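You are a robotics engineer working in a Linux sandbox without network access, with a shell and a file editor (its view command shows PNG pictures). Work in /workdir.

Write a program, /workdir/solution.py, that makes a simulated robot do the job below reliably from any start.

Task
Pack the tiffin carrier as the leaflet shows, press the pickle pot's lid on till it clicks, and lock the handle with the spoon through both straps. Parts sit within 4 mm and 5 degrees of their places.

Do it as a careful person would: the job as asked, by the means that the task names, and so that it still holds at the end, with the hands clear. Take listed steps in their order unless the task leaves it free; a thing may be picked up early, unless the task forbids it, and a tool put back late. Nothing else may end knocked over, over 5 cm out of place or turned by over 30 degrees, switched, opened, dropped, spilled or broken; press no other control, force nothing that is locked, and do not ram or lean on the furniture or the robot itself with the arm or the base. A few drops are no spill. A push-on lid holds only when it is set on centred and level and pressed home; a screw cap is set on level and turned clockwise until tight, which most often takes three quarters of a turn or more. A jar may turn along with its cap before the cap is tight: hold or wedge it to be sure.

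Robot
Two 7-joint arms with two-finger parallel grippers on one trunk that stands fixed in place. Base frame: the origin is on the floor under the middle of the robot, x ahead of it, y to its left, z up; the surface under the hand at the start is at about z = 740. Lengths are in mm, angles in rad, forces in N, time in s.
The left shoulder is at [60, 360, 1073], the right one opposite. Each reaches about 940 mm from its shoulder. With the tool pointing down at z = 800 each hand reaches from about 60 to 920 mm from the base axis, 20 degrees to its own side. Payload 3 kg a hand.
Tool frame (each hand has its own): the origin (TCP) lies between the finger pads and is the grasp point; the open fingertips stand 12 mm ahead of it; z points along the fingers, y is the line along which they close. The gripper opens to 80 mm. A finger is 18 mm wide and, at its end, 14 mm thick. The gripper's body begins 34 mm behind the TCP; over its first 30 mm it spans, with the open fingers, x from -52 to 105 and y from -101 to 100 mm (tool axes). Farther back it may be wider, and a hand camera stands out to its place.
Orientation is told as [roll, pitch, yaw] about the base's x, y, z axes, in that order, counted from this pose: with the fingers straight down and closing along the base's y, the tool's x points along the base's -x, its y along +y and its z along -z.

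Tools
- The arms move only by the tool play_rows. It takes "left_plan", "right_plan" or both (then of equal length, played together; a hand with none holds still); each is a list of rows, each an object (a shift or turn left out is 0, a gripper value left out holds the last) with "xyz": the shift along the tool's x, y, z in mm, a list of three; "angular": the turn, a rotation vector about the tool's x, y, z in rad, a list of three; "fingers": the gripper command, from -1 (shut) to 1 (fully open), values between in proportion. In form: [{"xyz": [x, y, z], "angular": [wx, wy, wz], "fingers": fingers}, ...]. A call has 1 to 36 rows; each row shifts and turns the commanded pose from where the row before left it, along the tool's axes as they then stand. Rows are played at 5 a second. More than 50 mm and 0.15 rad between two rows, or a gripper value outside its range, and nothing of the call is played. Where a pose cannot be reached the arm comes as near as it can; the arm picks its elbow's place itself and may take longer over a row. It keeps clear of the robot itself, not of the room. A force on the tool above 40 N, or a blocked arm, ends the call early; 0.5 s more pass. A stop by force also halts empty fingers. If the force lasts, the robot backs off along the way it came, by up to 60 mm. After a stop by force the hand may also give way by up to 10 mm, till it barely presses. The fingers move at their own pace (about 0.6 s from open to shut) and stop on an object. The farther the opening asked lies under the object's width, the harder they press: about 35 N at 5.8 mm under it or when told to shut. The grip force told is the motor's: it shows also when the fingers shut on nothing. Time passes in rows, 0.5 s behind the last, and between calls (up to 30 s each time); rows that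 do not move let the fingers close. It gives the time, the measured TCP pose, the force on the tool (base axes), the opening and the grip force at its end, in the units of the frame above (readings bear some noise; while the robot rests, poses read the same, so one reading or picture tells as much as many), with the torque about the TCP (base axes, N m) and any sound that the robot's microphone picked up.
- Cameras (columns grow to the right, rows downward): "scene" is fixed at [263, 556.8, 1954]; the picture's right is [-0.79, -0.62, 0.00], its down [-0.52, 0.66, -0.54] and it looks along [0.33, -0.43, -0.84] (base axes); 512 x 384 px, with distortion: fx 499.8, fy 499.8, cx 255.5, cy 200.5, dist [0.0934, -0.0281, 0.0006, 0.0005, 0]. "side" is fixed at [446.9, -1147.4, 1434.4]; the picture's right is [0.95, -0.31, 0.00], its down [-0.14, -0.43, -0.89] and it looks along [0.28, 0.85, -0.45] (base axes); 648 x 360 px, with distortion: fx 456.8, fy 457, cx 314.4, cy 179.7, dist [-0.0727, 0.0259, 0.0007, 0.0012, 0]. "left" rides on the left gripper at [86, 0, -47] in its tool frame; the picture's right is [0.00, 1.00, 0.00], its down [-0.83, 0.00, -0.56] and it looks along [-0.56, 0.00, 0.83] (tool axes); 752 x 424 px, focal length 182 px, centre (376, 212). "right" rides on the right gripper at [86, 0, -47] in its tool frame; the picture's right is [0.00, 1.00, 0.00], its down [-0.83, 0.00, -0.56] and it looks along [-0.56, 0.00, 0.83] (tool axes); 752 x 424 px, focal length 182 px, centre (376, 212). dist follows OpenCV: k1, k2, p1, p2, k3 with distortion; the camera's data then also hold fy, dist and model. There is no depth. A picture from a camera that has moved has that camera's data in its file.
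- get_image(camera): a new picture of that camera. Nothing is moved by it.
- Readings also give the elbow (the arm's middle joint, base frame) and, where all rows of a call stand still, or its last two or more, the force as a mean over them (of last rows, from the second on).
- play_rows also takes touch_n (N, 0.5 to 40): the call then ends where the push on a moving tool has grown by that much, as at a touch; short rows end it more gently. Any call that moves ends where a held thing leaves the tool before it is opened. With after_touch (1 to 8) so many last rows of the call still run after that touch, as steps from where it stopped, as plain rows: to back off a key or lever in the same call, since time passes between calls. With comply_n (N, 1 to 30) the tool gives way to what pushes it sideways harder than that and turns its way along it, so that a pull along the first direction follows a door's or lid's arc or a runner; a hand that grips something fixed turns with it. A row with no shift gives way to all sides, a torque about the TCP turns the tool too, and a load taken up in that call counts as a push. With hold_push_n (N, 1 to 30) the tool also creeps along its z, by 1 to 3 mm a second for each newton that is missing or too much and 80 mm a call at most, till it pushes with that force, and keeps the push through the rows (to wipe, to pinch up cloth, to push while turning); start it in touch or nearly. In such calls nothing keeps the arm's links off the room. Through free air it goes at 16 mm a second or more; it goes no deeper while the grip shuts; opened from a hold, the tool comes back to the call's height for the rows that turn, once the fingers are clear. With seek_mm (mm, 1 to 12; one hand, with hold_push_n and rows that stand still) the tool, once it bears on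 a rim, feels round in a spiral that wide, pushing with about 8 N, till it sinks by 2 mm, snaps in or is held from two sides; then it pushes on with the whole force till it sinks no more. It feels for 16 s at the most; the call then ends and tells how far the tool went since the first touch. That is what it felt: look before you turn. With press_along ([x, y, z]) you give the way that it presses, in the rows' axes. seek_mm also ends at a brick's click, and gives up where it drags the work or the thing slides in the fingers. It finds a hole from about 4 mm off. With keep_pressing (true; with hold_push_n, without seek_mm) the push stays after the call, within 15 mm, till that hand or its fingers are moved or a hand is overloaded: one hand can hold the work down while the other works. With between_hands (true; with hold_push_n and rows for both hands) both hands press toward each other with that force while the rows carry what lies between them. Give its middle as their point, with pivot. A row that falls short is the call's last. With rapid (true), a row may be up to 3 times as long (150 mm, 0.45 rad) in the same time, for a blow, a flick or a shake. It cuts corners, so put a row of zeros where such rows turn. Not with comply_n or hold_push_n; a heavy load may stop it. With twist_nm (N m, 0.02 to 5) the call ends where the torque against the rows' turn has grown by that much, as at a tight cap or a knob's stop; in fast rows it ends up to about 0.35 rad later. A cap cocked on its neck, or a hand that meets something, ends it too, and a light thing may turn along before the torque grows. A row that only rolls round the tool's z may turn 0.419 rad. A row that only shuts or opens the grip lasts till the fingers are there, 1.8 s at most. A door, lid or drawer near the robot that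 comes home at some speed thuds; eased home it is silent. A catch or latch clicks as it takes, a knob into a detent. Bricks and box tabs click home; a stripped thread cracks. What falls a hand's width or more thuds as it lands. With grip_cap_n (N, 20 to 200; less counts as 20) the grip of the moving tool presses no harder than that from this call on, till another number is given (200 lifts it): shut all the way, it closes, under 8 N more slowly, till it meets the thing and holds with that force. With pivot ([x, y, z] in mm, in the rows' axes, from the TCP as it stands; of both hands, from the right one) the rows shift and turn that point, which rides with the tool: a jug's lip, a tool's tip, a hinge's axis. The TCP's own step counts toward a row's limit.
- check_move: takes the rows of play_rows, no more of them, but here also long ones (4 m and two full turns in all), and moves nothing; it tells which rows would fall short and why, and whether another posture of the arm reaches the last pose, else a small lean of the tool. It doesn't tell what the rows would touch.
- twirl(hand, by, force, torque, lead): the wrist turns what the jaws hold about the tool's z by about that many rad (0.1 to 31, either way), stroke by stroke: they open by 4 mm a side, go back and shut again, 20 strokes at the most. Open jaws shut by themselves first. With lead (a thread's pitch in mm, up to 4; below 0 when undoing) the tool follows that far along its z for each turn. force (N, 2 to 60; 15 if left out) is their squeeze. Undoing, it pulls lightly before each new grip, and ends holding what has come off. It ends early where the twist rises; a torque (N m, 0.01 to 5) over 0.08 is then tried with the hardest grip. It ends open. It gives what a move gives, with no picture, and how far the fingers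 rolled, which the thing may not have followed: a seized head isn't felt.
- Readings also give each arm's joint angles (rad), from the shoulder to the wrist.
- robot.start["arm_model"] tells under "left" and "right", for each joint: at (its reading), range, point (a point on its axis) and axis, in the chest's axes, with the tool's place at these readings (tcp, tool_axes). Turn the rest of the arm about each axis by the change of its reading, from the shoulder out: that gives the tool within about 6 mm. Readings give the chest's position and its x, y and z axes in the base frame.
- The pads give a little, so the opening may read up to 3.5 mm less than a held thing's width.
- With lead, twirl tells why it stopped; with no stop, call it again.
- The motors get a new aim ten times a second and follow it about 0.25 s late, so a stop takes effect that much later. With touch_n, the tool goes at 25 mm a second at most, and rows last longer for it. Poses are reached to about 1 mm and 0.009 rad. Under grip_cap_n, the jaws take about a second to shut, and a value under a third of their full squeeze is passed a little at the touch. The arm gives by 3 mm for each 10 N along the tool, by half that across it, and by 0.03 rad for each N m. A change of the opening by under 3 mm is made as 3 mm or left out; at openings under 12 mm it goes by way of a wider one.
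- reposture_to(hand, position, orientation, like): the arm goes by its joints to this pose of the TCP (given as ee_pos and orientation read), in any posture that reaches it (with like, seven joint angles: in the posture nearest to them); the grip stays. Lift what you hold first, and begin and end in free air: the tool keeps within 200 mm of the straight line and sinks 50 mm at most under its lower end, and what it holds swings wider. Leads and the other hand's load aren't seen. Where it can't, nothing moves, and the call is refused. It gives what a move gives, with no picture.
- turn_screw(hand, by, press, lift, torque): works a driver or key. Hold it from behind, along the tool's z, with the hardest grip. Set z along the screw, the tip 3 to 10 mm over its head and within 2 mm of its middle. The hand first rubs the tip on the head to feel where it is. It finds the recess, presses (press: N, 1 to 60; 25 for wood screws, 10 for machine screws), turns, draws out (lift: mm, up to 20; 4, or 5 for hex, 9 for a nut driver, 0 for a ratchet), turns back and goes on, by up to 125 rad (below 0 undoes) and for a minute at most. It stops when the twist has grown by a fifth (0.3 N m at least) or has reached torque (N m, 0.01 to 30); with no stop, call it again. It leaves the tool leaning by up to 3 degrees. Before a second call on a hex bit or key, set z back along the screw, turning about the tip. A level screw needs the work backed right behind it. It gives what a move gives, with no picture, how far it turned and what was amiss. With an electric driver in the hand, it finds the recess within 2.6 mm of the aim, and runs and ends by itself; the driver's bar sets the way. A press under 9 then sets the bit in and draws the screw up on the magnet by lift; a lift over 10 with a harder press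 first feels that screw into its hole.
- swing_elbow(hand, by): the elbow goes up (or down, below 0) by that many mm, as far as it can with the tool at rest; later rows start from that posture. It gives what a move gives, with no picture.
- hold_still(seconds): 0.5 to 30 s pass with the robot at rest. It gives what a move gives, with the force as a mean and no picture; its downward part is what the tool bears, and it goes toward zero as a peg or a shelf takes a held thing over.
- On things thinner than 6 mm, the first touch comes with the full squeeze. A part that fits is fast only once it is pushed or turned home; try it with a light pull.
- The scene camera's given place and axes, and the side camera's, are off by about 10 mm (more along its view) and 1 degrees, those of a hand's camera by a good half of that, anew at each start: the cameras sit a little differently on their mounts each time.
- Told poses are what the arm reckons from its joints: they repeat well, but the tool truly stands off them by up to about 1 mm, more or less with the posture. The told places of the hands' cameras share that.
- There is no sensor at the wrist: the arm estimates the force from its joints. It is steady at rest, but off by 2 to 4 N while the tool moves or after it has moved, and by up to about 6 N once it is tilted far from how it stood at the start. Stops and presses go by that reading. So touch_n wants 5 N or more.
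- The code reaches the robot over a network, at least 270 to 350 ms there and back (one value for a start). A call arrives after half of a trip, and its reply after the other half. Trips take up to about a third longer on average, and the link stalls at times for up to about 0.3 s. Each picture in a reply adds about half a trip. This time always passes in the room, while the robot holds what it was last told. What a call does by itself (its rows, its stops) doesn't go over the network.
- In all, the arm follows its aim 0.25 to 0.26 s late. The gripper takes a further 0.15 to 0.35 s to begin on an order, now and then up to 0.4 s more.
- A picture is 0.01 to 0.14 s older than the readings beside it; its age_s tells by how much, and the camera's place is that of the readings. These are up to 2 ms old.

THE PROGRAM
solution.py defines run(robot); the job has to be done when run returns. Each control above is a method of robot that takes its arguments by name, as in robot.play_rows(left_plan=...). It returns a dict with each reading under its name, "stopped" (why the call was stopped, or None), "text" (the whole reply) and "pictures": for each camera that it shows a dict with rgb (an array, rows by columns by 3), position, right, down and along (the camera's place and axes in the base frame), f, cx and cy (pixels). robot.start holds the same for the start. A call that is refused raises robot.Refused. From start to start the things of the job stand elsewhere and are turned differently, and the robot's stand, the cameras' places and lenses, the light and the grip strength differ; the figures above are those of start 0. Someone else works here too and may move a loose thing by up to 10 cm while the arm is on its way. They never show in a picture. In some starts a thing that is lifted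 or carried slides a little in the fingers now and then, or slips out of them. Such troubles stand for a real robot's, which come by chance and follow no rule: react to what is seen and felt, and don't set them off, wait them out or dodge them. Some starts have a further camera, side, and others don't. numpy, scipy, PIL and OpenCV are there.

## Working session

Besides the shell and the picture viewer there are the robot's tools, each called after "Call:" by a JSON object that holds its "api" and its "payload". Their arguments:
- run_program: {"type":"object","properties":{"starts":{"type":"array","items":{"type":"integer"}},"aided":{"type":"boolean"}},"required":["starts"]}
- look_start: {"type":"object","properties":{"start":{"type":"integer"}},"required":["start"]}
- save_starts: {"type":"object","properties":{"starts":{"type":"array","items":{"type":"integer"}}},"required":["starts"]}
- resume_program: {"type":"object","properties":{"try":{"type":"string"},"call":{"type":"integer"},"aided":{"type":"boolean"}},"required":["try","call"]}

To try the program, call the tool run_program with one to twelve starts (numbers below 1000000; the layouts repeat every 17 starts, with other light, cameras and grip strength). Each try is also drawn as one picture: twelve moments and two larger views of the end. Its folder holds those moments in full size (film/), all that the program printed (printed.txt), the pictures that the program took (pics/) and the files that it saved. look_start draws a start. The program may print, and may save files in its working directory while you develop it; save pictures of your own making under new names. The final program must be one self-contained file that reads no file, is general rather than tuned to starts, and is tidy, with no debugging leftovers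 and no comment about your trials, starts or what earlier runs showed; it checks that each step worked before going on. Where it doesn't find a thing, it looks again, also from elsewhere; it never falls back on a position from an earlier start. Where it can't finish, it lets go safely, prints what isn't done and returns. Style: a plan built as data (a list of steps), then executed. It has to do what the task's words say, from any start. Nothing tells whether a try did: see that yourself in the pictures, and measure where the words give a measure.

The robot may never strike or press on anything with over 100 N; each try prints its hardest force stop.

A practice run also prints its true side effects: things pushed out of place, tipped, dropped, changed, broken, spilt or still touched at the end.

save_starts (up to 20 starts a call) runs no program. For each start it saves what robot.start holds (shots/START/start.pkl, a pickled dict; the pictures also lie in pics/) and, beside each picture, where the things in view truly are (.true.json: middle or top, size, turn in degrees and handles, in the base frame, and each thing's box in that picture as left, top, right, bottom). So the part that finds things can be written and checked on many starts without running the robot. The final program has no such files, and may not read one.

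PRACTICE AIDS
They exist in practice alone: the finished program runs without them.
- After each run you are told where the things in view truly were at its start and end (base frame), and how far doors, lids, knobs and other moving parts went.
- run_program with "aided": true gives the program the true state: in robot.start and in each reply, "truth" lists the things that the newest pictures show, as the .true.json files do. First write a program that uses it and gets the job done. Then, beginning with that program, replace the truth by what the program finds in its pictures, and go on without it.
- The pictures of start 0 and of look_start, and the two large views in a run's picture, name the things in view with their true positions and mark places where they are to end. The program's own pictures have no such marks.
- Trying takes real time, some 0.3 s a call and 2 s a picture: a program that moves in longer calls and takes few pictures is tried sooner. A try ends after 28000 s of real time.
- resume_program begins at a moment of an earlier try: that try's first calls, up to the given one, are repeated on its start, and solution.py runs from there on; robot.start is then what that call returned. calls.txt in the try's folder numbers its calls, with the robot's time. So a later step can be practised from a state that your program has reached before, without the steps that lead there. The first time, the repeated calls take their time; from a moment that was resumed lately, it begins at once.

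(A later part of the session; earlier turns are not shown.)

```bash
cd /workdir && grep -v "SHORT\| detect\|   take " runs/060_start400021/log.txt | cut -c1-175 | sed -n '/===== 9/,/===== 10/p'; grep -v "SHORT\|   held " runs/060_start400018/log.txt | cut -c1-175 | sed -n '/===== 1 /,/===== 2/p'
```

```text
[286 471s] ===== 9 slip the handle over both straps
[286 471s] TAKE handle right lean -0.0 cost 7.9 to [736.6  93.1 910. ] y70.3 t0.0
[298 492s]    held [ 0.6  2.2 -0.4] [ 1.  -0.1  0.1] 0.97/133 disp2.5 o15.7 at [ 811.8 -324.7  754.7] y60.4 t0.3 TRUE [811, -324, 779] z754 y60 t1
[300 499s]    held [ 0.2  0.1 -0.4] [0.3 0.3 0. ] 0.93/125 disp0.9 o15.7 at [680.  113.2 913.4] y70.1 t0.2 TRUE [680, 112, 938] z913 y70 t0
[300 499s]    gauge outline d [-1.5  0.1  0.2] [0.  0.  0.4] 0.69/98 [737.2  94.5 740.2] y-109.3 t0.0 TRUE [738, 94, 837] z740 y71 t0
[300 499s]    gauge outline d [-0.1 -0.4  0. ] [0.  0.  0.6] 0.66/59 [736.9  94.8 740.2] y-108.7 t0.0 TRUE [738, 94, 837] z740 y71 t0
[302 501s]    held [-0.1  0.5 -0. ] [ 0.9  0.1 -0.2] 0.87/114 disp0.8 o15.5 at [736.9  95.3 946.9] y71.6 t0.4 TRUE [737, 94, 972] z947 y71 t1
[302 501s]    gauge outline d [-0.2  1.2 -0.7] [ 0.   0.  -0.3] 0.71/170 [738.1  94.5 739.3] y-109.0 t0.0 TRUE [738, 93, 837] z740 y71 t0
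[302 501s]    gauge outline d [-0.  -0.9  0. ] [0.  0.  0.7] 0.72/108 [737.3  94.9 739.3] y-108.3 t0.0 TRUE [738, 93, 837] z740 y71 t0
[304 504s]    held [-0.   0.5 -0.1] [ 1.   0.  -0.2] 0.85/113 disp0.8 o15.5 at [737.   95.1 941.2] y71.6 t0.1 TRUE [737, 94, 966] z940 y71 t1
[304 504s]    gauge outline d [ 0.2  0.8 -0.6] [ 0.   0.  -0.8] 0.73/254 [738.   94.4 739.4] y-109.1 t0.0 TRUE [738, 93, 837] z740 y71 t0
[304 504s]    gauge outline d [-0.3 -1.1  0. ] [0.  0.  2.7] 0.61/143 [737.   95.  739.4] y-106.4 t0.0 TRUE [738, 93, 837] z740 y71 t0
[306 506s]    held [-0.1  0.7 -0.1] [ 1.   0.1 -0.1] 0.84/111 disp0.9 o15.5 at [737.3  94.3 928.1] y73.6 t0.1 TRUE [737, 93, 953] z927 y73 t1
[307 509s]    STOP stopped in row 3 (right hand): the force on the tool changed by as muc [421.5, 450.2, 1081.3] [739.7, 92.5, 964.6]
[308 509s]    held [-0.   0.4 -0.1] [ 0.6  0.1 -0.3] 0.85/115 disp0.8 o15.5 at [738.   95.2 925.8] y73.4 t0.2 TRUE [738, 94, 951] z925 y73 t1
[309 511s]    STOP stopped in row 3 (right hand): the force on the tool changed by as muc [421.5, 450.2, 1081.4] [739.8, 92.1, 965.1]
[310 511s]    held [-0.   0.3 -0.1] [ 0.6  0.1 -0.3] 0.84/113 disp0.7 o15.5 at [737.7  94.7 926.6] y73.7 t0.1 TRUE [738, 93, 951] z926 y73 t0
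[313 514s]    held [-0.1  0.4 -0. ] [ 0.7  0.1 -0.1] 0.94/126 disp0.7 o15.5 at [678.1 112.6 912.2] y73.8 t0.1 TRUE [678, 111, 937] z912 y73 t1
[313 514s]    gauge outline d [ 0.6  1.8 -0.2] [ 0.   0.  -2.8] 0.65/102 [738.6  93.9 739.8] y-109.2 t0.0 TRUE [738, 93, 837] z740 y71 t0
[313 514s]    gauge outline d [-0.  -0.7  0. ] [0.  0.  0.2] 0.69/69 [738.   94.2 739.8] y-109.0 t0.0 TRUE [738, 93, 837] z740 y71 t0
[315 517s]    held [-0.   0.6 -0.1] [ 0.9  0.  -0.1] 0.84/111 disp0.8 o15.5 at [737.7  93.7 946.5] y71.0 t0.1 TRUE [738, 92, 971] z946 y71 t1
[315 517s]    gauge outline d [-0.4  1.6 -1.2] [0. 0. 0.] 0.56/136 [739.7  94.  738.8] y-109.0 t0.0 TRUE [738, 92, 837] z740 y72 t0
[315 517s]    gauge outline d [ 0.1 -2.3  0. ] [0.  0.  1.1] 0.53/75 [737.5  94.7 738.8] y-107.9 t0.0 TRUE [738, 92, 837] z740 y72 t0
[317 519s]    held [ 0.   0.6 -0.2] [ 0.9  0.  -0.1] 0.84/110 disp0.8 o15.5 at [737.4  94.8 941.2] y71.9 t0.1 TRUE [738, 94, 966] z940 y72 t1
[317 519s]    gauge outline d [ 0.   2.3 -1.2] [ 0.   0.  -0.6] 0.57/203 [739.6  94.  738.8] y-108.5 t0.0 TRUE [738, 92, 837] z740 y72 t0
[317 519s]    gauge outline d [ 0.8 -2.1  0. ] [0.  0.  3.9] 0.57/142 [737.4  93.9 738.8] y-104.6 t0.0 TRUE [738, 92, 837] z740 y72 t0
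[319 522s]    held [-0.   0.6 -0.1] [0.8 0.  0. ] 0.86/114 disp0.8 o15.5 at [737.9  94.2 928.9] y75.4 t0.1 TRUE [738, 93, 954] z928 y75 t1
[320 524s]    STOP stopped in row 3 (right hand): the force on the tool changed by as muc [421.5, 450.3, 1081.3] [739.9, 90.9, 966.0]
[321 524s]    held [-0.   0.5 -0.1] [ 0.7  0.1 -0.1] 0.82/108 disp0.7 o15.5 at [738.1  93.4 927.3] y75.2 t0.1 TRUE [738, 92, 952] z927 y75 t1
[322 526s]    STOP stopped in row 3 (right hand): the force on the tool changed by as muc [421.5, 450.2, 1081.3] [740.1, 91.8, 965.5]
[323 526s]    held [-0.1  0.5 -0.1] [ 0.6  0.1 -0.1] 0.87/115 disp0.6 o15.5 at [738.   94.3 926.8] y75.0 t0.4 TRUE [738, 93, 952] z926 y75 t1
[326 530s]    held [-0.   0.5 -0. ] [ 0.6  0.  -0.1] 0.94/126 disp0.6 o15.5 at [677.6 108.4 911.3] y76.0 t0.6 TRUE [678, 107, 936] z910 y76 t1
[326 530s]    gauge outline d [0.6 2.4 0.3] [ 0.  0. -4.] 0.52/75 [739.5  92.7 740.3] y-108.6 t0.0 TRUE [738, 92, 837] z740 y72 t0
[326 530s]    gauge outline d [ 0.  -1.8  0. ] [0.  0.  0.8] 0.63/66 [737.8  93.3 740.3] y-107.8 t0.0 TRUE [738, 92, 837] z740 y72 t0
[328 532s]    held [-0.1  0.4 -0.3] [ 0.6  0.2 -0.1] 0.83/111 disp0.8 o15.5 at [737.6  93.2 947.1] y72.2 t0.2 TRUE [738, 92, 972] z947 y72 t1
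[328 532s]    gauge outline d [-0.4  2.7 -0.6] [ 0.   0.  -0.7] 0.52/129 [740.5  92.8 739.4] y-108.6 t0.0 TRUE [739, 91, 837] z740 y73 t0
[328 532s]    gauge outline d [ 0.2 -3.1  0. ] [0.  0.  1.5] 0.52/76 [737.5  93.7 739.4] y-107.0 t0.0 TRUE [739, 91, 837] z740 y73 t0
[330 534s]    held [-0.1  0.4 -0.2] [ 0.6  0.1 -0.1] 0.83/110 disp0.7 o15.5 at [738.   93.4 941. ] y72.7 t0.3 TRUE [738, 92, 966] z941 y72 t1
[330 534s]    gauge outline d [1.4 3.5 0.4] [0.  0.  0.4] 0.53/212 [740.4  91.3 740.4] y-106.6 t0.0 TRUE [739, 91, 837] z740 y73 t0
[330 534s]    gauge outline d [-0.3 -2.8  0. ] [0.  0.  2.4] 0.56/131 [737.8  92.4 740.4] y-104.2 t0.0 TRUE [739, 91, 837] z740 y73 t0
[332 537s]    held [-0.1  0.5 -0.2] [ 0.7  0.2 -0. ] 0.85/113 disp0.8 o15.5 at [738.1  92.5 928.5] y76.1 t0.2 TRUE [738, 91, 953] z928 y76 t1
[333 539s]    STOP stopped in row 3 (right hand): the force on the tool changed by as muc [421.6, 450.2, 1081.3] [739.9, 90.0, 965.3]
[334 539s]    held [-0.  -0.5 -0.4] [-0.5  0.1 -0.3] 0.86/115 disp1.2 o15.4 at [737.8  92.  926.7] y75.9 t0.2 TRUE [739, 91, 951] z926 y75 t0
[335 541s]    STOP stopped in row 3 (right hand): the force on the tool changed by as muc [421.7, 450.2, 1081.3] [739.9, 90.3, 964.3]
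[336 541s]    held [-0.1 -0.7 -0.4] [-0.7  0.3 -0.4] 0.88/117 disp1.5 o15.4 at [737.2  92.5 925.7] y75.9 t0.2 TRUE [738, 91, 950] z925 y75 t1
[337 543s] TROUBLE the handle does not go in
[340 549s]    held [-0.2 -0.7 -0.2] [-0.5  0.2 -0.3] 0.97/132 disp1.3 o15.4 at [ 810.4 -325.2  754.6] y59.9 t0.1 TRUE [811, -327, 779] z754 y59 t1
[342 554s]    STOP stopped in row 11 (right hand): the force on the tool changed by as mu [421.5, 450.2, 1081.4] [812.6, -326.3, 779.2]
[346 559s]    locate handle d [ 0.1  0.1 -0. ] [ 0.2  0.2 -0.1] 0.98/160 [ 811.4 -324.2  740. ] y60.1 t0.3 TRUE [812, -325, 765] z740 y60 t0
[350 563s]    locate handle d [0.1 0.3 0. ] [ 0.3  0.2 -0. ] 0.98/491 [ 811.3 -324.1  740. ] y60.2 t0.4 TRUE [812, -325, 765] z740 y60 t0
[352 567s] TAKE handle right lean -0.0 cost 7.7 to [737.8  92.4 910. ] y75.8 t0.0
[363 581s]    held [1.1 1.4 0.3] [ 0.6 -0.1  0.1] 0.98/127 disp1.9 o15.8 at [ 810.8 -325.3  753.2] y60.0 t0.4 TRUE [811, -325, 778] z753 y60 t0
[365 587s]    held [ 0.   0.1 -0. ] [ 0. -0.  0.] 0.93/120 disp0.1 o15.8 at [771.6  54.4 966.5] y76.1 t0.3 TRUE [772, 53, 991] z965 y76 t0
[365 587s]    gauge outline d [0.6 2.8 0.4] [ 0.   0.  -3.8] 0.72/155 [740.4  91.1 740.4] y-108.0 t0.0 TRUE [739, 91, 837] z740 y74 t0
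[365 587s]    gauge outline d [-0.  -2.1  0. ] [0.  0.  1.8] 0.60/98 [738.4  91.8 740.4] y-106.2 t0.0 TRUE [739, 91, 837] z740 y74 t0
[367 589s]    held [ 0.1 -0.  -0.1] [-0.  0. -0.] 0.75/91 disp0.1 o15.8 at [738.8  92.3 946.4] y74.0 t0.4 TRUE [740, 91, 971] z946 y74 t0
[367 589s]    gauge outline d [0.1 2.  0.3] [ 0.   0.  -1.8] 0.72/228 [740.3  91.1 740.3] y-108.0 t0.0 TRUE [739, 91, 837] z740 y74 t0
[367 589s]    gauge outline d [-0.  -2.1  0. ] [0.  0.  1.8] 0.66/152 [738.3  91.8 740.3] y-106.2 t0.0 TRUE [739, 91, 837] z740 y74 t0
[369 592s]    held [ 0.1  0.  -0.1] [0.1 0.  0. ] 0.77/94 disp0.2 o15.8 at [738.4  92.  941.5] y73.5 t0.3 TRUE [739, 91, 966] z941 y73 t0
[369 592s]    gauge outline d [0.2 2.1 0.4] [ 0.   0.  -1.8] 0.73/305 [740.3  91.1 740.4] y-108.0 t0.0 TRUE [739, 91, 837] z740 y74 t0
[369 592s]    gauge outline d [-0.  -2.1  0. ] [0.  0.  1.8] 0.71/205 [738.3  91.7 740.4] y-106.1 t0.0 TRUE [739, 91, 837] z740 y74 t0
[371 595s]    held [ 0.   0.1 -0. ] [ 0.1  0.  -0. ] 0.82/102 disp0.1 o15.8 at [738.9  91.6 928. ] y74.0 t0.2 TRUE [739, 91, 953] z928 y74 t0
[373 597s]    held [ 0.   0.  -0.1] [ 0.1  0.1 -0.1] 0.84/105 disp0.2 o15.7 at [738.3  91.8 919.1] y74.0 t0.2 TRUE [739, 91, 944] z919 y74 t0
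[374 601s]    STOP stopped in row 14 (right hand): the force on the tool changed by as mu [421.5, 450.2, 1081.3] [739.2, 89.2, 947.7]
[378 606s]    locate handle d [ 0.1  0.4 -0.2] [-0.3  0.1 -0. ] 0.86/90 [737.9  91.9 909.8] y73.8 t0.3 TRUE [738, 91, 935] z910 y74 t0
[382 609s]    locate handle d [-0.1  0.4 -0.2] [-0.3  0.1  0. ] 0.80/279 [737.8  91.8 909.8] y73.9 t0.4 TRUE [738, 91, 935] z910 y74 t0
[382 609s] ===== 10 lock the handle with the spoon through both straps
[26 51s] ===== 1 stand the frame where both hands reach it
[26 51s] TAKE frame left lean -0.0 cost 3.0 to [649.7  83.2 740. ] y70.0 t0.0
[30 90s]    take frame d [ 0.2 -0.2 -1. ] [ 0.   0.  -0.1] 0.91/249 [810.3 120.5 739. ] y133.9 t0.0 TRUE [809, 120, 837] z740 y-46 t0
[32 92s]    take frame d [-0.3  0.2 -1.2] [ 0.   0.  -0.1] 0.85/481 [810.3 120.2 738.8] y133.9 t0.0 TRUE [809, 120, 837] z740 y-46 t0
[34 96s]    take frame d [-0.  -0.1 -1.2] [ 0.   0.  -0.1] 0.84/689 [810.4 120.2 738.8] y133.8 t0.0 TRUE [809, 120, 837] z740 y-46 t0
[42 110s]    STOP stopped in row 5 (left hand): the force on the tool changed by as much [663.1, 142.3, 940.1] [421.8, -449.3, 1081.5]
[43 112s]    MOVED tiffin frame [657.0, 79.0, 844.0] [668.0, 74.0, 837.0] yaw -111.0 -110.0 tilt 0
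[46 114s]    locate frame d [-3.2 -1.  -0.9] [ 0.9  0.3 -3.6] 0.34/98 [649.6  79.8 739.1] y66.4 t1.0 TRUE [668, 74, 837] z740 y-110 t0
[53 124s]    locate frame d [-2.4 -1.5  0.7] [ 0.6  0.1 -4.4] 0.35/110 [650.4  80.3 740.7] y65.6 t0.6 TRUE [668, 74, 837] z740 y-110 t0
[60 133s]    locate frame d [-2.7 -1.8 -2.3] [ 0.3  0.1 -4.5] 0.37/114 [650.4  80.  737.7] y65.5 t0.3 TRUE [668, 74, 837] z740 y-110 t0
[64 137s]    locate frame d [-2.9 -3.  -2.3] [-0.4  0.2 -4.5] 0.42/387 [651.5  79.4 737.7] y65.5 t0.4 TRUE [668, 74, 837] z740 y-110 t0
[64 137s] TROUBLE the frame is not where it was set down
[73 152s]  detect frame [668.4  74.  739.4] y70.0 t0.0 0.92/764 TRUE [668, 74, 837] z740 y-110 t0
[73 152s]    as_it_lies outline d [ 0.2 -0.  -0.6] [-0.  -0.1 -0. ] 0.93/768 [668.5  74.1 739.4] y70.0 t0.1 TRUE [668, 74, 837] z740 y-110 t0
[73 152s]    as_it_lies outline d [-0.   0.  -0.6] [ 0.  0. -0.] 0.92/765 [668.4  74.  739.4] y70.0 t0.0 TRUE [668, 74, 837] z740 y-110 t0
[73 152s] ===== 2 set the rice tin in the frame
```

```bash
cd /workdir && ls dev | head -80 && wc -l src/*.py && diff <(cat dev/clean_058.py) <(cat dev/clean_060.py)
```

```text
acc.py
acc2.py
ba.py
base.py
build.py
cal.py
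cal006.pkl
cal_all.py
chk.py
clean_031.py
clean_039.py
clean_041.py
clean_048.py
clean_051.py
clean_058.py
clean_060.py
crop.py
det_test.py
drop.py
ed.py
ev_gauge.py
ev_gauge2.py
ev_gauge3.py
ev_settle.py
ev_settle2.py
fing.py
fing2.py
fing3.py
fit_test.py
fk.py
fuzz.py
fuzz2.py
fuzz3.py
fuzz4.py
lay.py
leaf_test.py
lib.py
m1.py
m2.py
m3.py
m4.py
meas.py
mont.py
obs_test.py
plan_test.py
pre_clean.py
pre_lean.py
show.py
slips.py
slips2.py
summ.py
t1.py
t2.py
t3.py
t4.py
trace.py
trace_quiet.py
wat.py
x1.py
x2.py
x3.py
x4.py
x5.py
x6.py
x7.py
x_common.py
y1.py
y2.py
y3.py
    17 src/00_head.py
    91 src/10_geometry.py
   269 src/20_vision.py
   119 src/25_calibration.py
   189 src/30_arm.py
   349 src/40_parts.py
   180 src/45_finding.py
   371 src/50_planning.py
    79 src/55_ways.py
   626 src/60_packer.py
    34 src/70_plan.py
  2324 total
362a363,367
> def best_fit(outline, views, guess, play, shifts):
>     """The best of the fits that begin at these shifts from a guess."""
>     return max((fit_pose(outline, views, guess @ pose(shift), play) for shift in shifts), key=lambda fit: fit.share)
> 
> 
364,366c369,375
<     """The best fit of a thing that may have been slid some way along its x."""
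<     fits = [fit_pose(outline, views, guess @ pose(slid * X), play) for slid in range(-18, 19, 6)]
<     return max(fits, key=lambda fit: fit.share)
---
>     """The fit of a thing that may have been slid some way along its x."""
>     return best_fit(outline, views, guess, play, np.arange(-18, 19, 6)[:, None] * X)
> 
> 
> def fit_around(outline, views, guess, play):
>     """The fit of a thing that may stand a little off to any side, where one of its edges passes for the next."""
>     return best_fit(outline, views, guess, play, [0 * X, *3 * heading(rad(np.arange(0, 360, 60)))])
996,997c1005,1006
< def carrier_outline(packed, low=14.0):
<     """The outline of the frame with these parts in it: straps, base and the uppermost tin or lid."""
---
> def carrier_outline(packed, bare=False):
>     """The outline of the frame with these parts in it: straps, base and, unless bare, the uppermost tin or lid."""
1002c1011
<             return frame_outline(eye, 0, low)
---
>             return frame_outline(eye)
1004,1005c1013,1014
<         edges = [edges.at(top.seat) for edges in top.outline(eye - top.seat[:3, 3])]
<         return edges + frame_outline(eye, top.seat[2, 3] + top.solids[0].top - 3, low)
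---
>         edges = [] if bare else [edges.at(top.seat) for edges in top.outline(eye - top.seat[:3, 3])]
>         return edges + frame_outline(eye, top.seat[2, 3] + top.solids[0].top - 3)
1687c1696,1699
<         """Move an arm through the room."""
---
>         """Move an arm through the room.  A frame that has gone astray may stand anywhere near its last place."""
>         layout = self.layout
>         if FRAME in self.astray:
>             layout = replace(layout, fixtures=layout.fixtures + [column(165, STRAP_TOP).at(layout.places[FRAME])])
1690c1702
<             poses = way(arm, target, self.layout, [part], load_balls(part, held) if arm is self.load.arm else NOTHING)
---
>             poses = way(arm, target, layout, [part], load_balls(part, held) if arm is self.load.arm else NOTHING)
1692c1704
<             poses = way(arm, target, self.layout)
---
>             poses = way(arm, target, layout)
1823c1835,1837
<             if displacement(part, fit.place, place) > 12 or not confirms(views[-1], part.outline, fit.place):
---
>             edge_on = views[-1].eye[2] < place[2, 3] + 16       # such a view cannot confirm a flat part
>             still_there = edge_on or confirms(views[-1], part.outline, fit.place)
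>             if displacement(part, fit.place, place) > 12 or not still_there:
1977c1991,1995
<         """The load's seat as these views show it, from the frame or from the part that takes it."""
---
>         """The load's seat as these views show it, from the frame or from the part that takes it.
> 
>         The uppermost tier may stand off the frame's axis.  The next one then goes halfway back to that axis,
>         and what must meet the straps goes by the frame alone.
>         """
1981c1999
<         fit = fit_pose(self.outline(base), views, guess, (4, 4, 2, 0, 0, 0.04 * (base is FRAME)))
---
>         fit = fit_around(self.outline(base), views, guess, (4, 4, 2, 0, 0, 0.04 * (base is FRAME)))
1984c2002,2007
<         seen = upright((*fit.place[:2, 3], guess[2, 3]), yaw_of(fit.place))
---
>         place = fit.place
>         if base is FRAME:
>             bare = fit_pose(carrier_outline(layout.packed, bare=True), views, place, (2, 2, 0, 0, 0, 0.03))
>             if bare.share > 0.45:
>                 place = between(place, bare.place, 0.5 if part.turns == ROUND else 1)
>         seen = upright((*place[:2, 3], guess[2, 3]), yaw_of(place))
```

```bash
cd /workdir && cat dev/ev_gauge.py && echo ------- && cat dev/ev_gauge3.py && echo ------- && cat dev/trace_quiet.py && echo ---- && cat dev/show.py
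```

```text
exec(open('/workdir/dev/show.py').read())
import os,sys
from multiprocessing import Pool
np.set_printoptions(precision=2,suppress=True,linewidth=200)
TN={'rice tin':'chicken rice tin','curry tin':'curry tin','salad tin':'salad tin','tiffin lid':'tiffin lid'}
def cases(d):
    out=[]
    try: R=Run(d.split('/')[-1])
    except Exception as e: return out
    if R.dir!=d: R.dir=d
    for call,who,vs,guess,place,play in R.fits:
        if who!='gauge' or len(vs)!=3 or not play[5]: continue
        m=R.meta[vs[-1]]
        if not m['load'] or m['load'][0] not in('curry tin','salad tin','tiffin lid','handle'): continue
        try: views=[R.view(c) for c in vs]
        except Exception: continue
        part=BYNAME[m['load'][0]]
        views=[v.past([carry(inverse(v.meta['load'][1]),c) for c in part.body()]) for v in views]
        for v in views: v.meta=None
        packed=[n for n in m['packed'] if n in TN]
        if not packed: continue
        T=m['truth']; out.append(dict(run=d.split('/')[-1],call=call,part=part.name,packed=m['packed'],top=packed[-1],views=views,guess=guess,place=place,
              frame=np.array(T['tiffin frame']['centre'][:2]),yaw=T['tiffin frame']['yaw'],tin=np.array(T[TN[packed[-1]]]['centre'][:2])))
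    return out
if __name__=='__main__':
    ds=[d for d in sorted(glob.glob('/workdir/runs/0[3-5]*')) if os.path.exists(d+'/meta.pk') and os.path.exists(d+'/state_1.st')]
    print(len(ds))
    with Pool(8) as p: C=sum(p.map(cases,ds),[])
    print(len(C)); pickle.dump(C,open('/tmp/gauge.pk','wb'))
-------
exec(open('/workdir/dev/show.py').read())
np.set_printoptions(precision=2,suppress=True,linewidth=200)
C=pickle.load(open('/tmp/gauge.pk','rb')); rng=np.random.default_rng(0); res={}
for c in C[::2]:
    packed=[BYNAME[n] for n in c['packed']]; top=BYNAME[c['top']]; V=c['views']; o=carrier_outline(packed)
    guess=nudged(upright((*c['place'][:2,3],740),yaw_of(c['place'])),np.r_[rng.normal(0,2,2),0,0,0,rng.normal(0,.02)])
    for n in(1,3):
        for name,F in(('one',fit_pose),('around',fit_around)):
            t=time.process_time(); f=F(o,V[:n],guess,(4,4,2,0,0,.04)); t=time.process_time()-t
            b=fit_pose(carrier_outline(packed,True),V[:n],f.place,(2,2,0,0,0,.03))
            tin=fit_pose(top.outline,V,c['place']@top.seat,(2,2,0,0,0,0),(2,1.5,1.5))
            e=norm((b.place-tin.place)[:2,3]-(c['frame']-c['tin']))
            res.setdefault((n,name),[]).append((f.share,e,abs(np.degrees(wrap(yaw_of(b.place)-rad(c['yaw']),np.pi))),t))
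    for v in V: v.layers={}
for k,v in res.items():
    v=np.array(v); print(k,'share min',np.sort(v[:,0])[:4],'err mean',v[:,1].mean().round(2),np.sort(v[:,1])[-3:],'yaw',np.sort(v[:,2])[-3:],'t',v[:,3].mean().round(2))
-------
# ---- development tracing (never part of the final file)
import pickle, sys, time, base64
np.set_printoptions(precision=2,suppress=True,linewidth=200)
LOG=open('log.txt','w'); CALLS=[0]; TRUE={}; NOW=[0]; PK=[None]; META={}; JOINTS=[]; STATE=None; AT=0; PRE=None; UPTO=99
NAMES={'tiffin frame':FRAME,'chicken rice tin':RICE,'curry tin':CURRY,'salad tin':SALAD,'pickle pot':POT,'pickle pot lid':POT_LID,'tiffin lid':LID,'tiffin handle':HANDLE,'tiffin spoon':SPOON,'leaflet':LEAFLET}
BYNAME={p.name:p for p in NAMES.values()}
def log(*a): print(f'[{CALLS[0]} {NOW[0]:.0f}s]',*a,file=LOG,flush=True)
def sp(P): return f"{P[:3,3].round(1)} y{np.degrees(yaw_of(P)):.1f} t{np.degrees(tilt_of(P)):.1f}"
def sd(A,B):
    d=inverse(A)@B; return f"{d[:3,3].round(1)} {np.degrees(rotation_vector(d)).round(1)}"
def tr(part):
    t=TRUE.get([n for n,p in NAMES.items() if p.name==part.name][0])
    return f"TRUE {[int(x) for x in t['centre']]} z{t['foot_top_z'][0]:.0f} y{t['yaw']:.0f} t{t['tilt']}" if t else ''
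def take_truth(r):
    t=r.get('truth')
    if isinstance(t,dict): t=t.get('things',[])
    for k in [k for k in t or [] if 'tilt' in k]:
        o=TRUE.get(k['name']); pk=PK[0]
        if o and (norm(np.subtract(o['centre'],k['centre']))>2.5 or abs(o['tilt']-k['tilt'])>1) and not (pk and pk.load and forms(pk.load.part)[0] is NAMES.get(k['name'])):
            log('   MOVED',k['name'],o['centre'],k['centre'],'yaw',o['yaw'],k['yaw'],'tilt',k['tilt'])
        TRUE[k['name']]=k
robot_model={n:[[-2.86234, 2.86234], [-1.72788, 1.72788], [-2.86234, 2.86234], [0.10472, 3.03687], [-2.86234, 2.86234], [-0.57596, 3.12414], [-3.64774, 2.07694]] for n in('left','right')}
def spy(robot):
    def note(r):
        CALLS[0]+=1; NOW[0]=r.get('time_s',NOW[0]); take_truth(r)
        if r.get('heard'): log('   HEARD',r['heard'])
        if r.get('stopped'): log('   STOP',r['stopped'][:70],r['left_ee_pos'],r['right_ee_pos'])
        return r
    class R:
        start=robot.start; Refused=robot.Refused
        def get_image(s,**k): return note(robot.get_image(**k))
        def play_rows(s,**k):
            r=note(robot.play_rows(**k))
            for n in('left','right'):
                j=r[n+'_joint angles']; m=robot_model[n]
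                if n+'_plan' in k: JOINTS.append((CALLS[0],n,j,r[n+'_ee_pos'],r[n+'_orientation']))
                if n+'_plan' in k and min(min(a-lo,hi-a) for a,(lo,hi) in zip(j,m))<.15: log('   LIMIT',n,j)
            return r
        def reposture_to(s,**k):
            r=note(robot.reposture_to(**k)); log('   REPOSTURE',k['hand'],[a for a in PK[0].arms if a.name==k['hand']][0].reading[k['hand']+'_joint angles'],r[k['hand']+'_joint angles'],r[k['hand']+'_ee_pos'],r[k['hand']+'_orientation']); return r
    take_truth(robot.start); return R()
_look=Arm.look
def look(self):
    v=_look(self); v.call=CALLS[0]; pk=PK[0]
    META[v.call]=dict(arm=self.name,mount=self.mount,opening=v.opening,load=(pk.load.part.name,pk.load.grip,pk.load.arm.name) if pk.load else None,
                      places={p.name:P for p,P in pk.layout.places.items()},packed=[p.name for p in pk.layout.packed],truth=dict(TRUE))
    return v
Arm.look=look
_play=Arm.play
def play(self,poses,*a,**k):
    want=poses[-1]; s=_play(self,poses,*a,**k)
    if s=='fell short': log('   SHORT',self.name,'want',sp(want),'is',sp(self.tool),'spare',self.spare_reach(want),self.wrist_turn(want),self.reading[self.name+'_joint angles'],[l[:300] for l in self.reading['text'].split('\n') if not l.startswith(('time','left','right','chest'))])
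    return s
Arm.play=play
_fit=fit_pose; FITS=[]
def fit_pose(outline,views,guess,play,*a):
    f=_fit(outline,views,guess,play,*a); return _note(f,outline,views,guess,play)
_along=fit_along
def fit_along(outline,views,guess,play):
    return _note(_along(outline,views,guess,play),outline,views,guess,play)
_around=fit_around
def fit_around(outline,views,guess,play):
    return _note(_around(outline,views,guess,play),outline,views,guess,play)
def _note(f,outline,views,guess,play):
    fr=sys._getframe(2); who=fr.f_code.co_name
    if who not in('fit','detect','<listcomp>','<genexpr>','fit_along','best_fit'):
        if who=='close_in': who='take'
        part=fr.f_locals.get('base') or fr.f_locals.get('part')
        if who=='confirms': 
            if f.share<.7: log('     confirms',f'{f.share:.2f}/{f.count}')
        else: log('  ',who,getattr(outline,'__name__','').replace('_outline',''),'d',sd(guess,f.place),f'{f.share:.2f}/{f.count}',sp(f.place),tr(part) if isinstance(part,Part) else '')
        FITS.append((CALLS[0],who,[v.call for v in views],guess,f.place,play))
    return f
_held=held_pose
def held_pose(part,view,before):
    f=_held(part,view,before); pk=PK[0]
    log('   held',sd(before,f.place),f'{f.share:.2f}/{f.count} disp{displacement(part,f.place,before):.1f} o{view.opening} at',sp(view.tool@before),tr(part)); return f
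_hs=held_spoon
def held_spoon(views,behind,frame,load):
    f=_hs(views,behind,frame,load); g=behind.tool@inverse(load.grip)
    log('   held_spoon d',sd(g,f.place),f'{f.share:.2f}/{f.count}','tip,bowl in frame',(carry(inverse(frame)@f.place,[(-100,0,0),(78,0,0)])-(0,0,178.2)).ravel().round(1)); return f
_detect=detect
def detect(part,outline,chart,height,*a):
    f=_detect(part,outline,chart,height,*a); log(' detect',part.name,f and f'{sp(f.place)} {f.share:.2f}/{f.count}',tr(part)); return f
_told=told_shift
def told_shift(v,r):
    s=_told(v,r); log('TOLD',s); return s
_cal=calibrate_mount
def calibrate_mount(v,n):
    m=_cal(v,n); log('MOUNT',None if m is None else sd(NOMINAL_MOUNT,m)); return m
_take=Packer.take
def take(self,m):
    log('TAKE',m.part.name,m.arm.name,'lean',-np.degrees(np.arcsin(m.grip[2,0])).round(),f'cost {m.cost:.1f} to',sp(m.target)); return _take(self,m)
Packer.take=take
def _tinit(self,*a): Exception.__init__(self,*a); log('TROUBLE',*a)
Trouble.__init__=_tinit
def checkpoint(pk,n):
    L=pk.layout
    st=dict(call=CALLS[0],step=n,arms=[{k:v for k,v in a.__dict__.items() if k not in('robot','reading')} for a in pk.arms],TRUE=TRUE,
            L=dict(table=L.table,places={p.name:P for p,P in L.places.items()},packed=[p.name for p in L.packed],fixtures=[f.__dict__ for f in L.fixtures],worktop=L.worktop))
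    pickle.dump(st,open(f'state_{n}.st','wb'))
def run(robot):
    robot=spy(robot); first=0
    if STATE:
        st=pickle.loads(base64.b64decode(STATE)); pk=Packer.__new__(Packer); pk.arms=[]; pk.load=None; pk.astray=[]; pk.setbacks=0; pk.locking=None
        for d in st['arms']:
            a=Arm.__new__(Arm); a.__dict__.update(d); a.robot=robot; a.reading=robot.start; pk.arms.append(a)
        d=st['L']; pk.layout=Layout(d['table'],{BYNAME[n]:P for n,P in d['places'].items()},tuple(BYNAME[n] for n in d['packed']),[Solid(**f) for f in d['fixtures']],d['worktop'])
        CALLS[0]=st['call']; TRUE.update(st['TRUE']); first=st['step']
    else: pk=Packer(robot)
    PK[0]=pk
    try:
        if AT:
            CALLS[0]=AT
            for a in pk.arms: a.aim=a.tool
        if PRE: exec(PRE,globals(),dict(pk=pk))
        for n,step in list(enumerate(PLAN))[first:UPTO]:
            log('=====',n,step.words); t=time.process_time()
            if not pk.carry_out(step):
                pk.give_up(); print('Not done:',step.words); log('GAVE UP'); return

            checkpoint(pk,n+1)
        log('DONE'); print('done')
    finally:
        pickle.dump(dict(META=META,FITS=FITS,JOINTS=JOINTS,mounts={a.name:a.mount for a in pk.arms},told={a.name:a.told_mount for a in pk.arms}),open('meta.pk','wb'))
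_pull=Layout.pull
def pull(self,arms,part):
    m=_pull(self,arms,part); log('PULL',part.name,m and f'{m.arm.name} cost {m.cost:.1f} tool {sp(m.source@m.grip)} from {sp(m.source)} to {sp(m.target)}'); return m
Layout.pull=pull
----
exec(open('/workdir/dev/lib.py').read())
def draw(v,edges,k=2,box=None,col=(0,255,0)):
    x0,y0,x1,y1=box or (0,0,752,424)
    im=cv2.resize(v.rgb[y0:y1,x0:x1,::-1],None,fx=k,fy=k,interpolation=cv2.INTER_CUBIC)
    for e in edges:
        uv=v.project(e.points); uv=uv[np.isfinite(uv).all(1)]
        for q in uv:
            q=((q-(x0,y0)+.5)*k-.5).round().astype(int)
            if 0<=q[0]<im.shape[1]-1 and 0<=q[1]<im.shape[0]-1: im[q[1]:q[1]+1+(k>3),q[0]:q[0]+1+(k>3)]=col
    return np.ascontiguousarray(im[::-1,::-1])
def ol(outline,v,P): return [e.at(P) for e in outline(carry(inverse(P),v.eye))]
def G(run,n): return load(glob.glob(f'/workdir/runs/{run}*/{n:02d}_*.pkl')[0])
import re
def views_of(run):
    """(number, tag, part name, view) for a run of x2"""
    txt=open(f'/workdir/runs/{run}/log.txt').read()
    marks=[(int(m.group(2)),m.group(1)) for m in re.finditer(r'===== (.*?) (?:left|right) lean .*\[(\d+)\]',txt)]
    out=[]
    for f in glob.glob(f'/workdir/runs/{run}/[0-9]*_*.pkl'):
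        n,tag=f.split('/')[-1][:-4].split('_'); n=int(n)
        out.append((n,tag,[p for k,p in marks if k<n][-1],f))
    return sorted(out)
def frame_truth(run):
    txt=open(f'/workdir/runs/{run}/log.txt').read()
    m=re.search(r'base .*TRUE c\[(.*?), (.*?), 837.0\] z.*yaw(.*?) tilt',txt)
    return upright((float(m.group(1)),float(m.group(2)),740),rad(float(m.group(3))))
def around(v,p,w,h):
    c=v.project(np.asarray(p,float)).round().astype(int); x0=int(np.clip(c[0]-w//2,0,752-w)); y0=int(np.clip(c[1]-h//2,0,424-h))
    return (x0,y0,x0+w,y0+h)
BYNAME={p.name:p for p in [FRAME,LEAFLET]+CONTENTS}
class Run:
    def __init__(s,name):
        s.dir=sorted(glob.glob(f'/workdir/runs/{name}*'))[0]; d=pickle.load(open(s.dir+'/meta.pk','rb')); s.meta=d['META']; s.fits=d['FITS']; s.mounts=d['mounts']; s.told=d.get('told',{})
        fs=sorted((f[:-5] for f in glob.glob(s.dir+'/pics/*.json') if '000_' not in f and 'true' not in f),key=lambda f:int(f.split('/')[-1].split('_')[0])); s.files=dict(zip(sorted(s.meta)[::-1],fs[::-1]))
    def view(s,call):
        m=s.meta[call]; f=s.files[call]
        pic=json.load(open(f+'.json')); pic['rgb']=cv2.imread(f+'.png')[:,:,::-1]
        v=View(pic,s.mounts[m['arm']],m['opening'],s.told.get(m['arm'],NOMINAL_MOUNT)); v.call=call; v.meta=m; return v
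    def fit(s,call,who=None): return [f for f in s.fits if f[0]==call and who in(None,f[1])][0]
class Clean:
    """A run without tracing: its pictures and the calibration made anew from them."""
    def __init__(s,name):
        s.dir='/workdir/runs/'+name
        fs=[f[:-5] for f in glob.glob(s.dir+'/pics/*.json') if '000_' not in f and 'true' not in f]
        s.files=dict(sorted((int(f.split('/')[-1].split('_')[0]),f) for f in fs)); s.mounts={}
        for a in('left','right'):
            s.mounts[a]=NOMINAL_MOUNT; s.mounts[a]=calibrate_mount([s.view(n) for n,f in s.files.items() if f.endswith(a)][:6],0.25)
    def view(s,n,opening=80.0):
        f=s.files[n]; pic=json.load(open(f+'.json')); pic['rgb']=cv2.imread(f+'.png')[:,:,::-1]
        v=View(pic,s.mounts[f.split('_')[-1]],opening); v.arm=f.split('_')[-1]; return v
```

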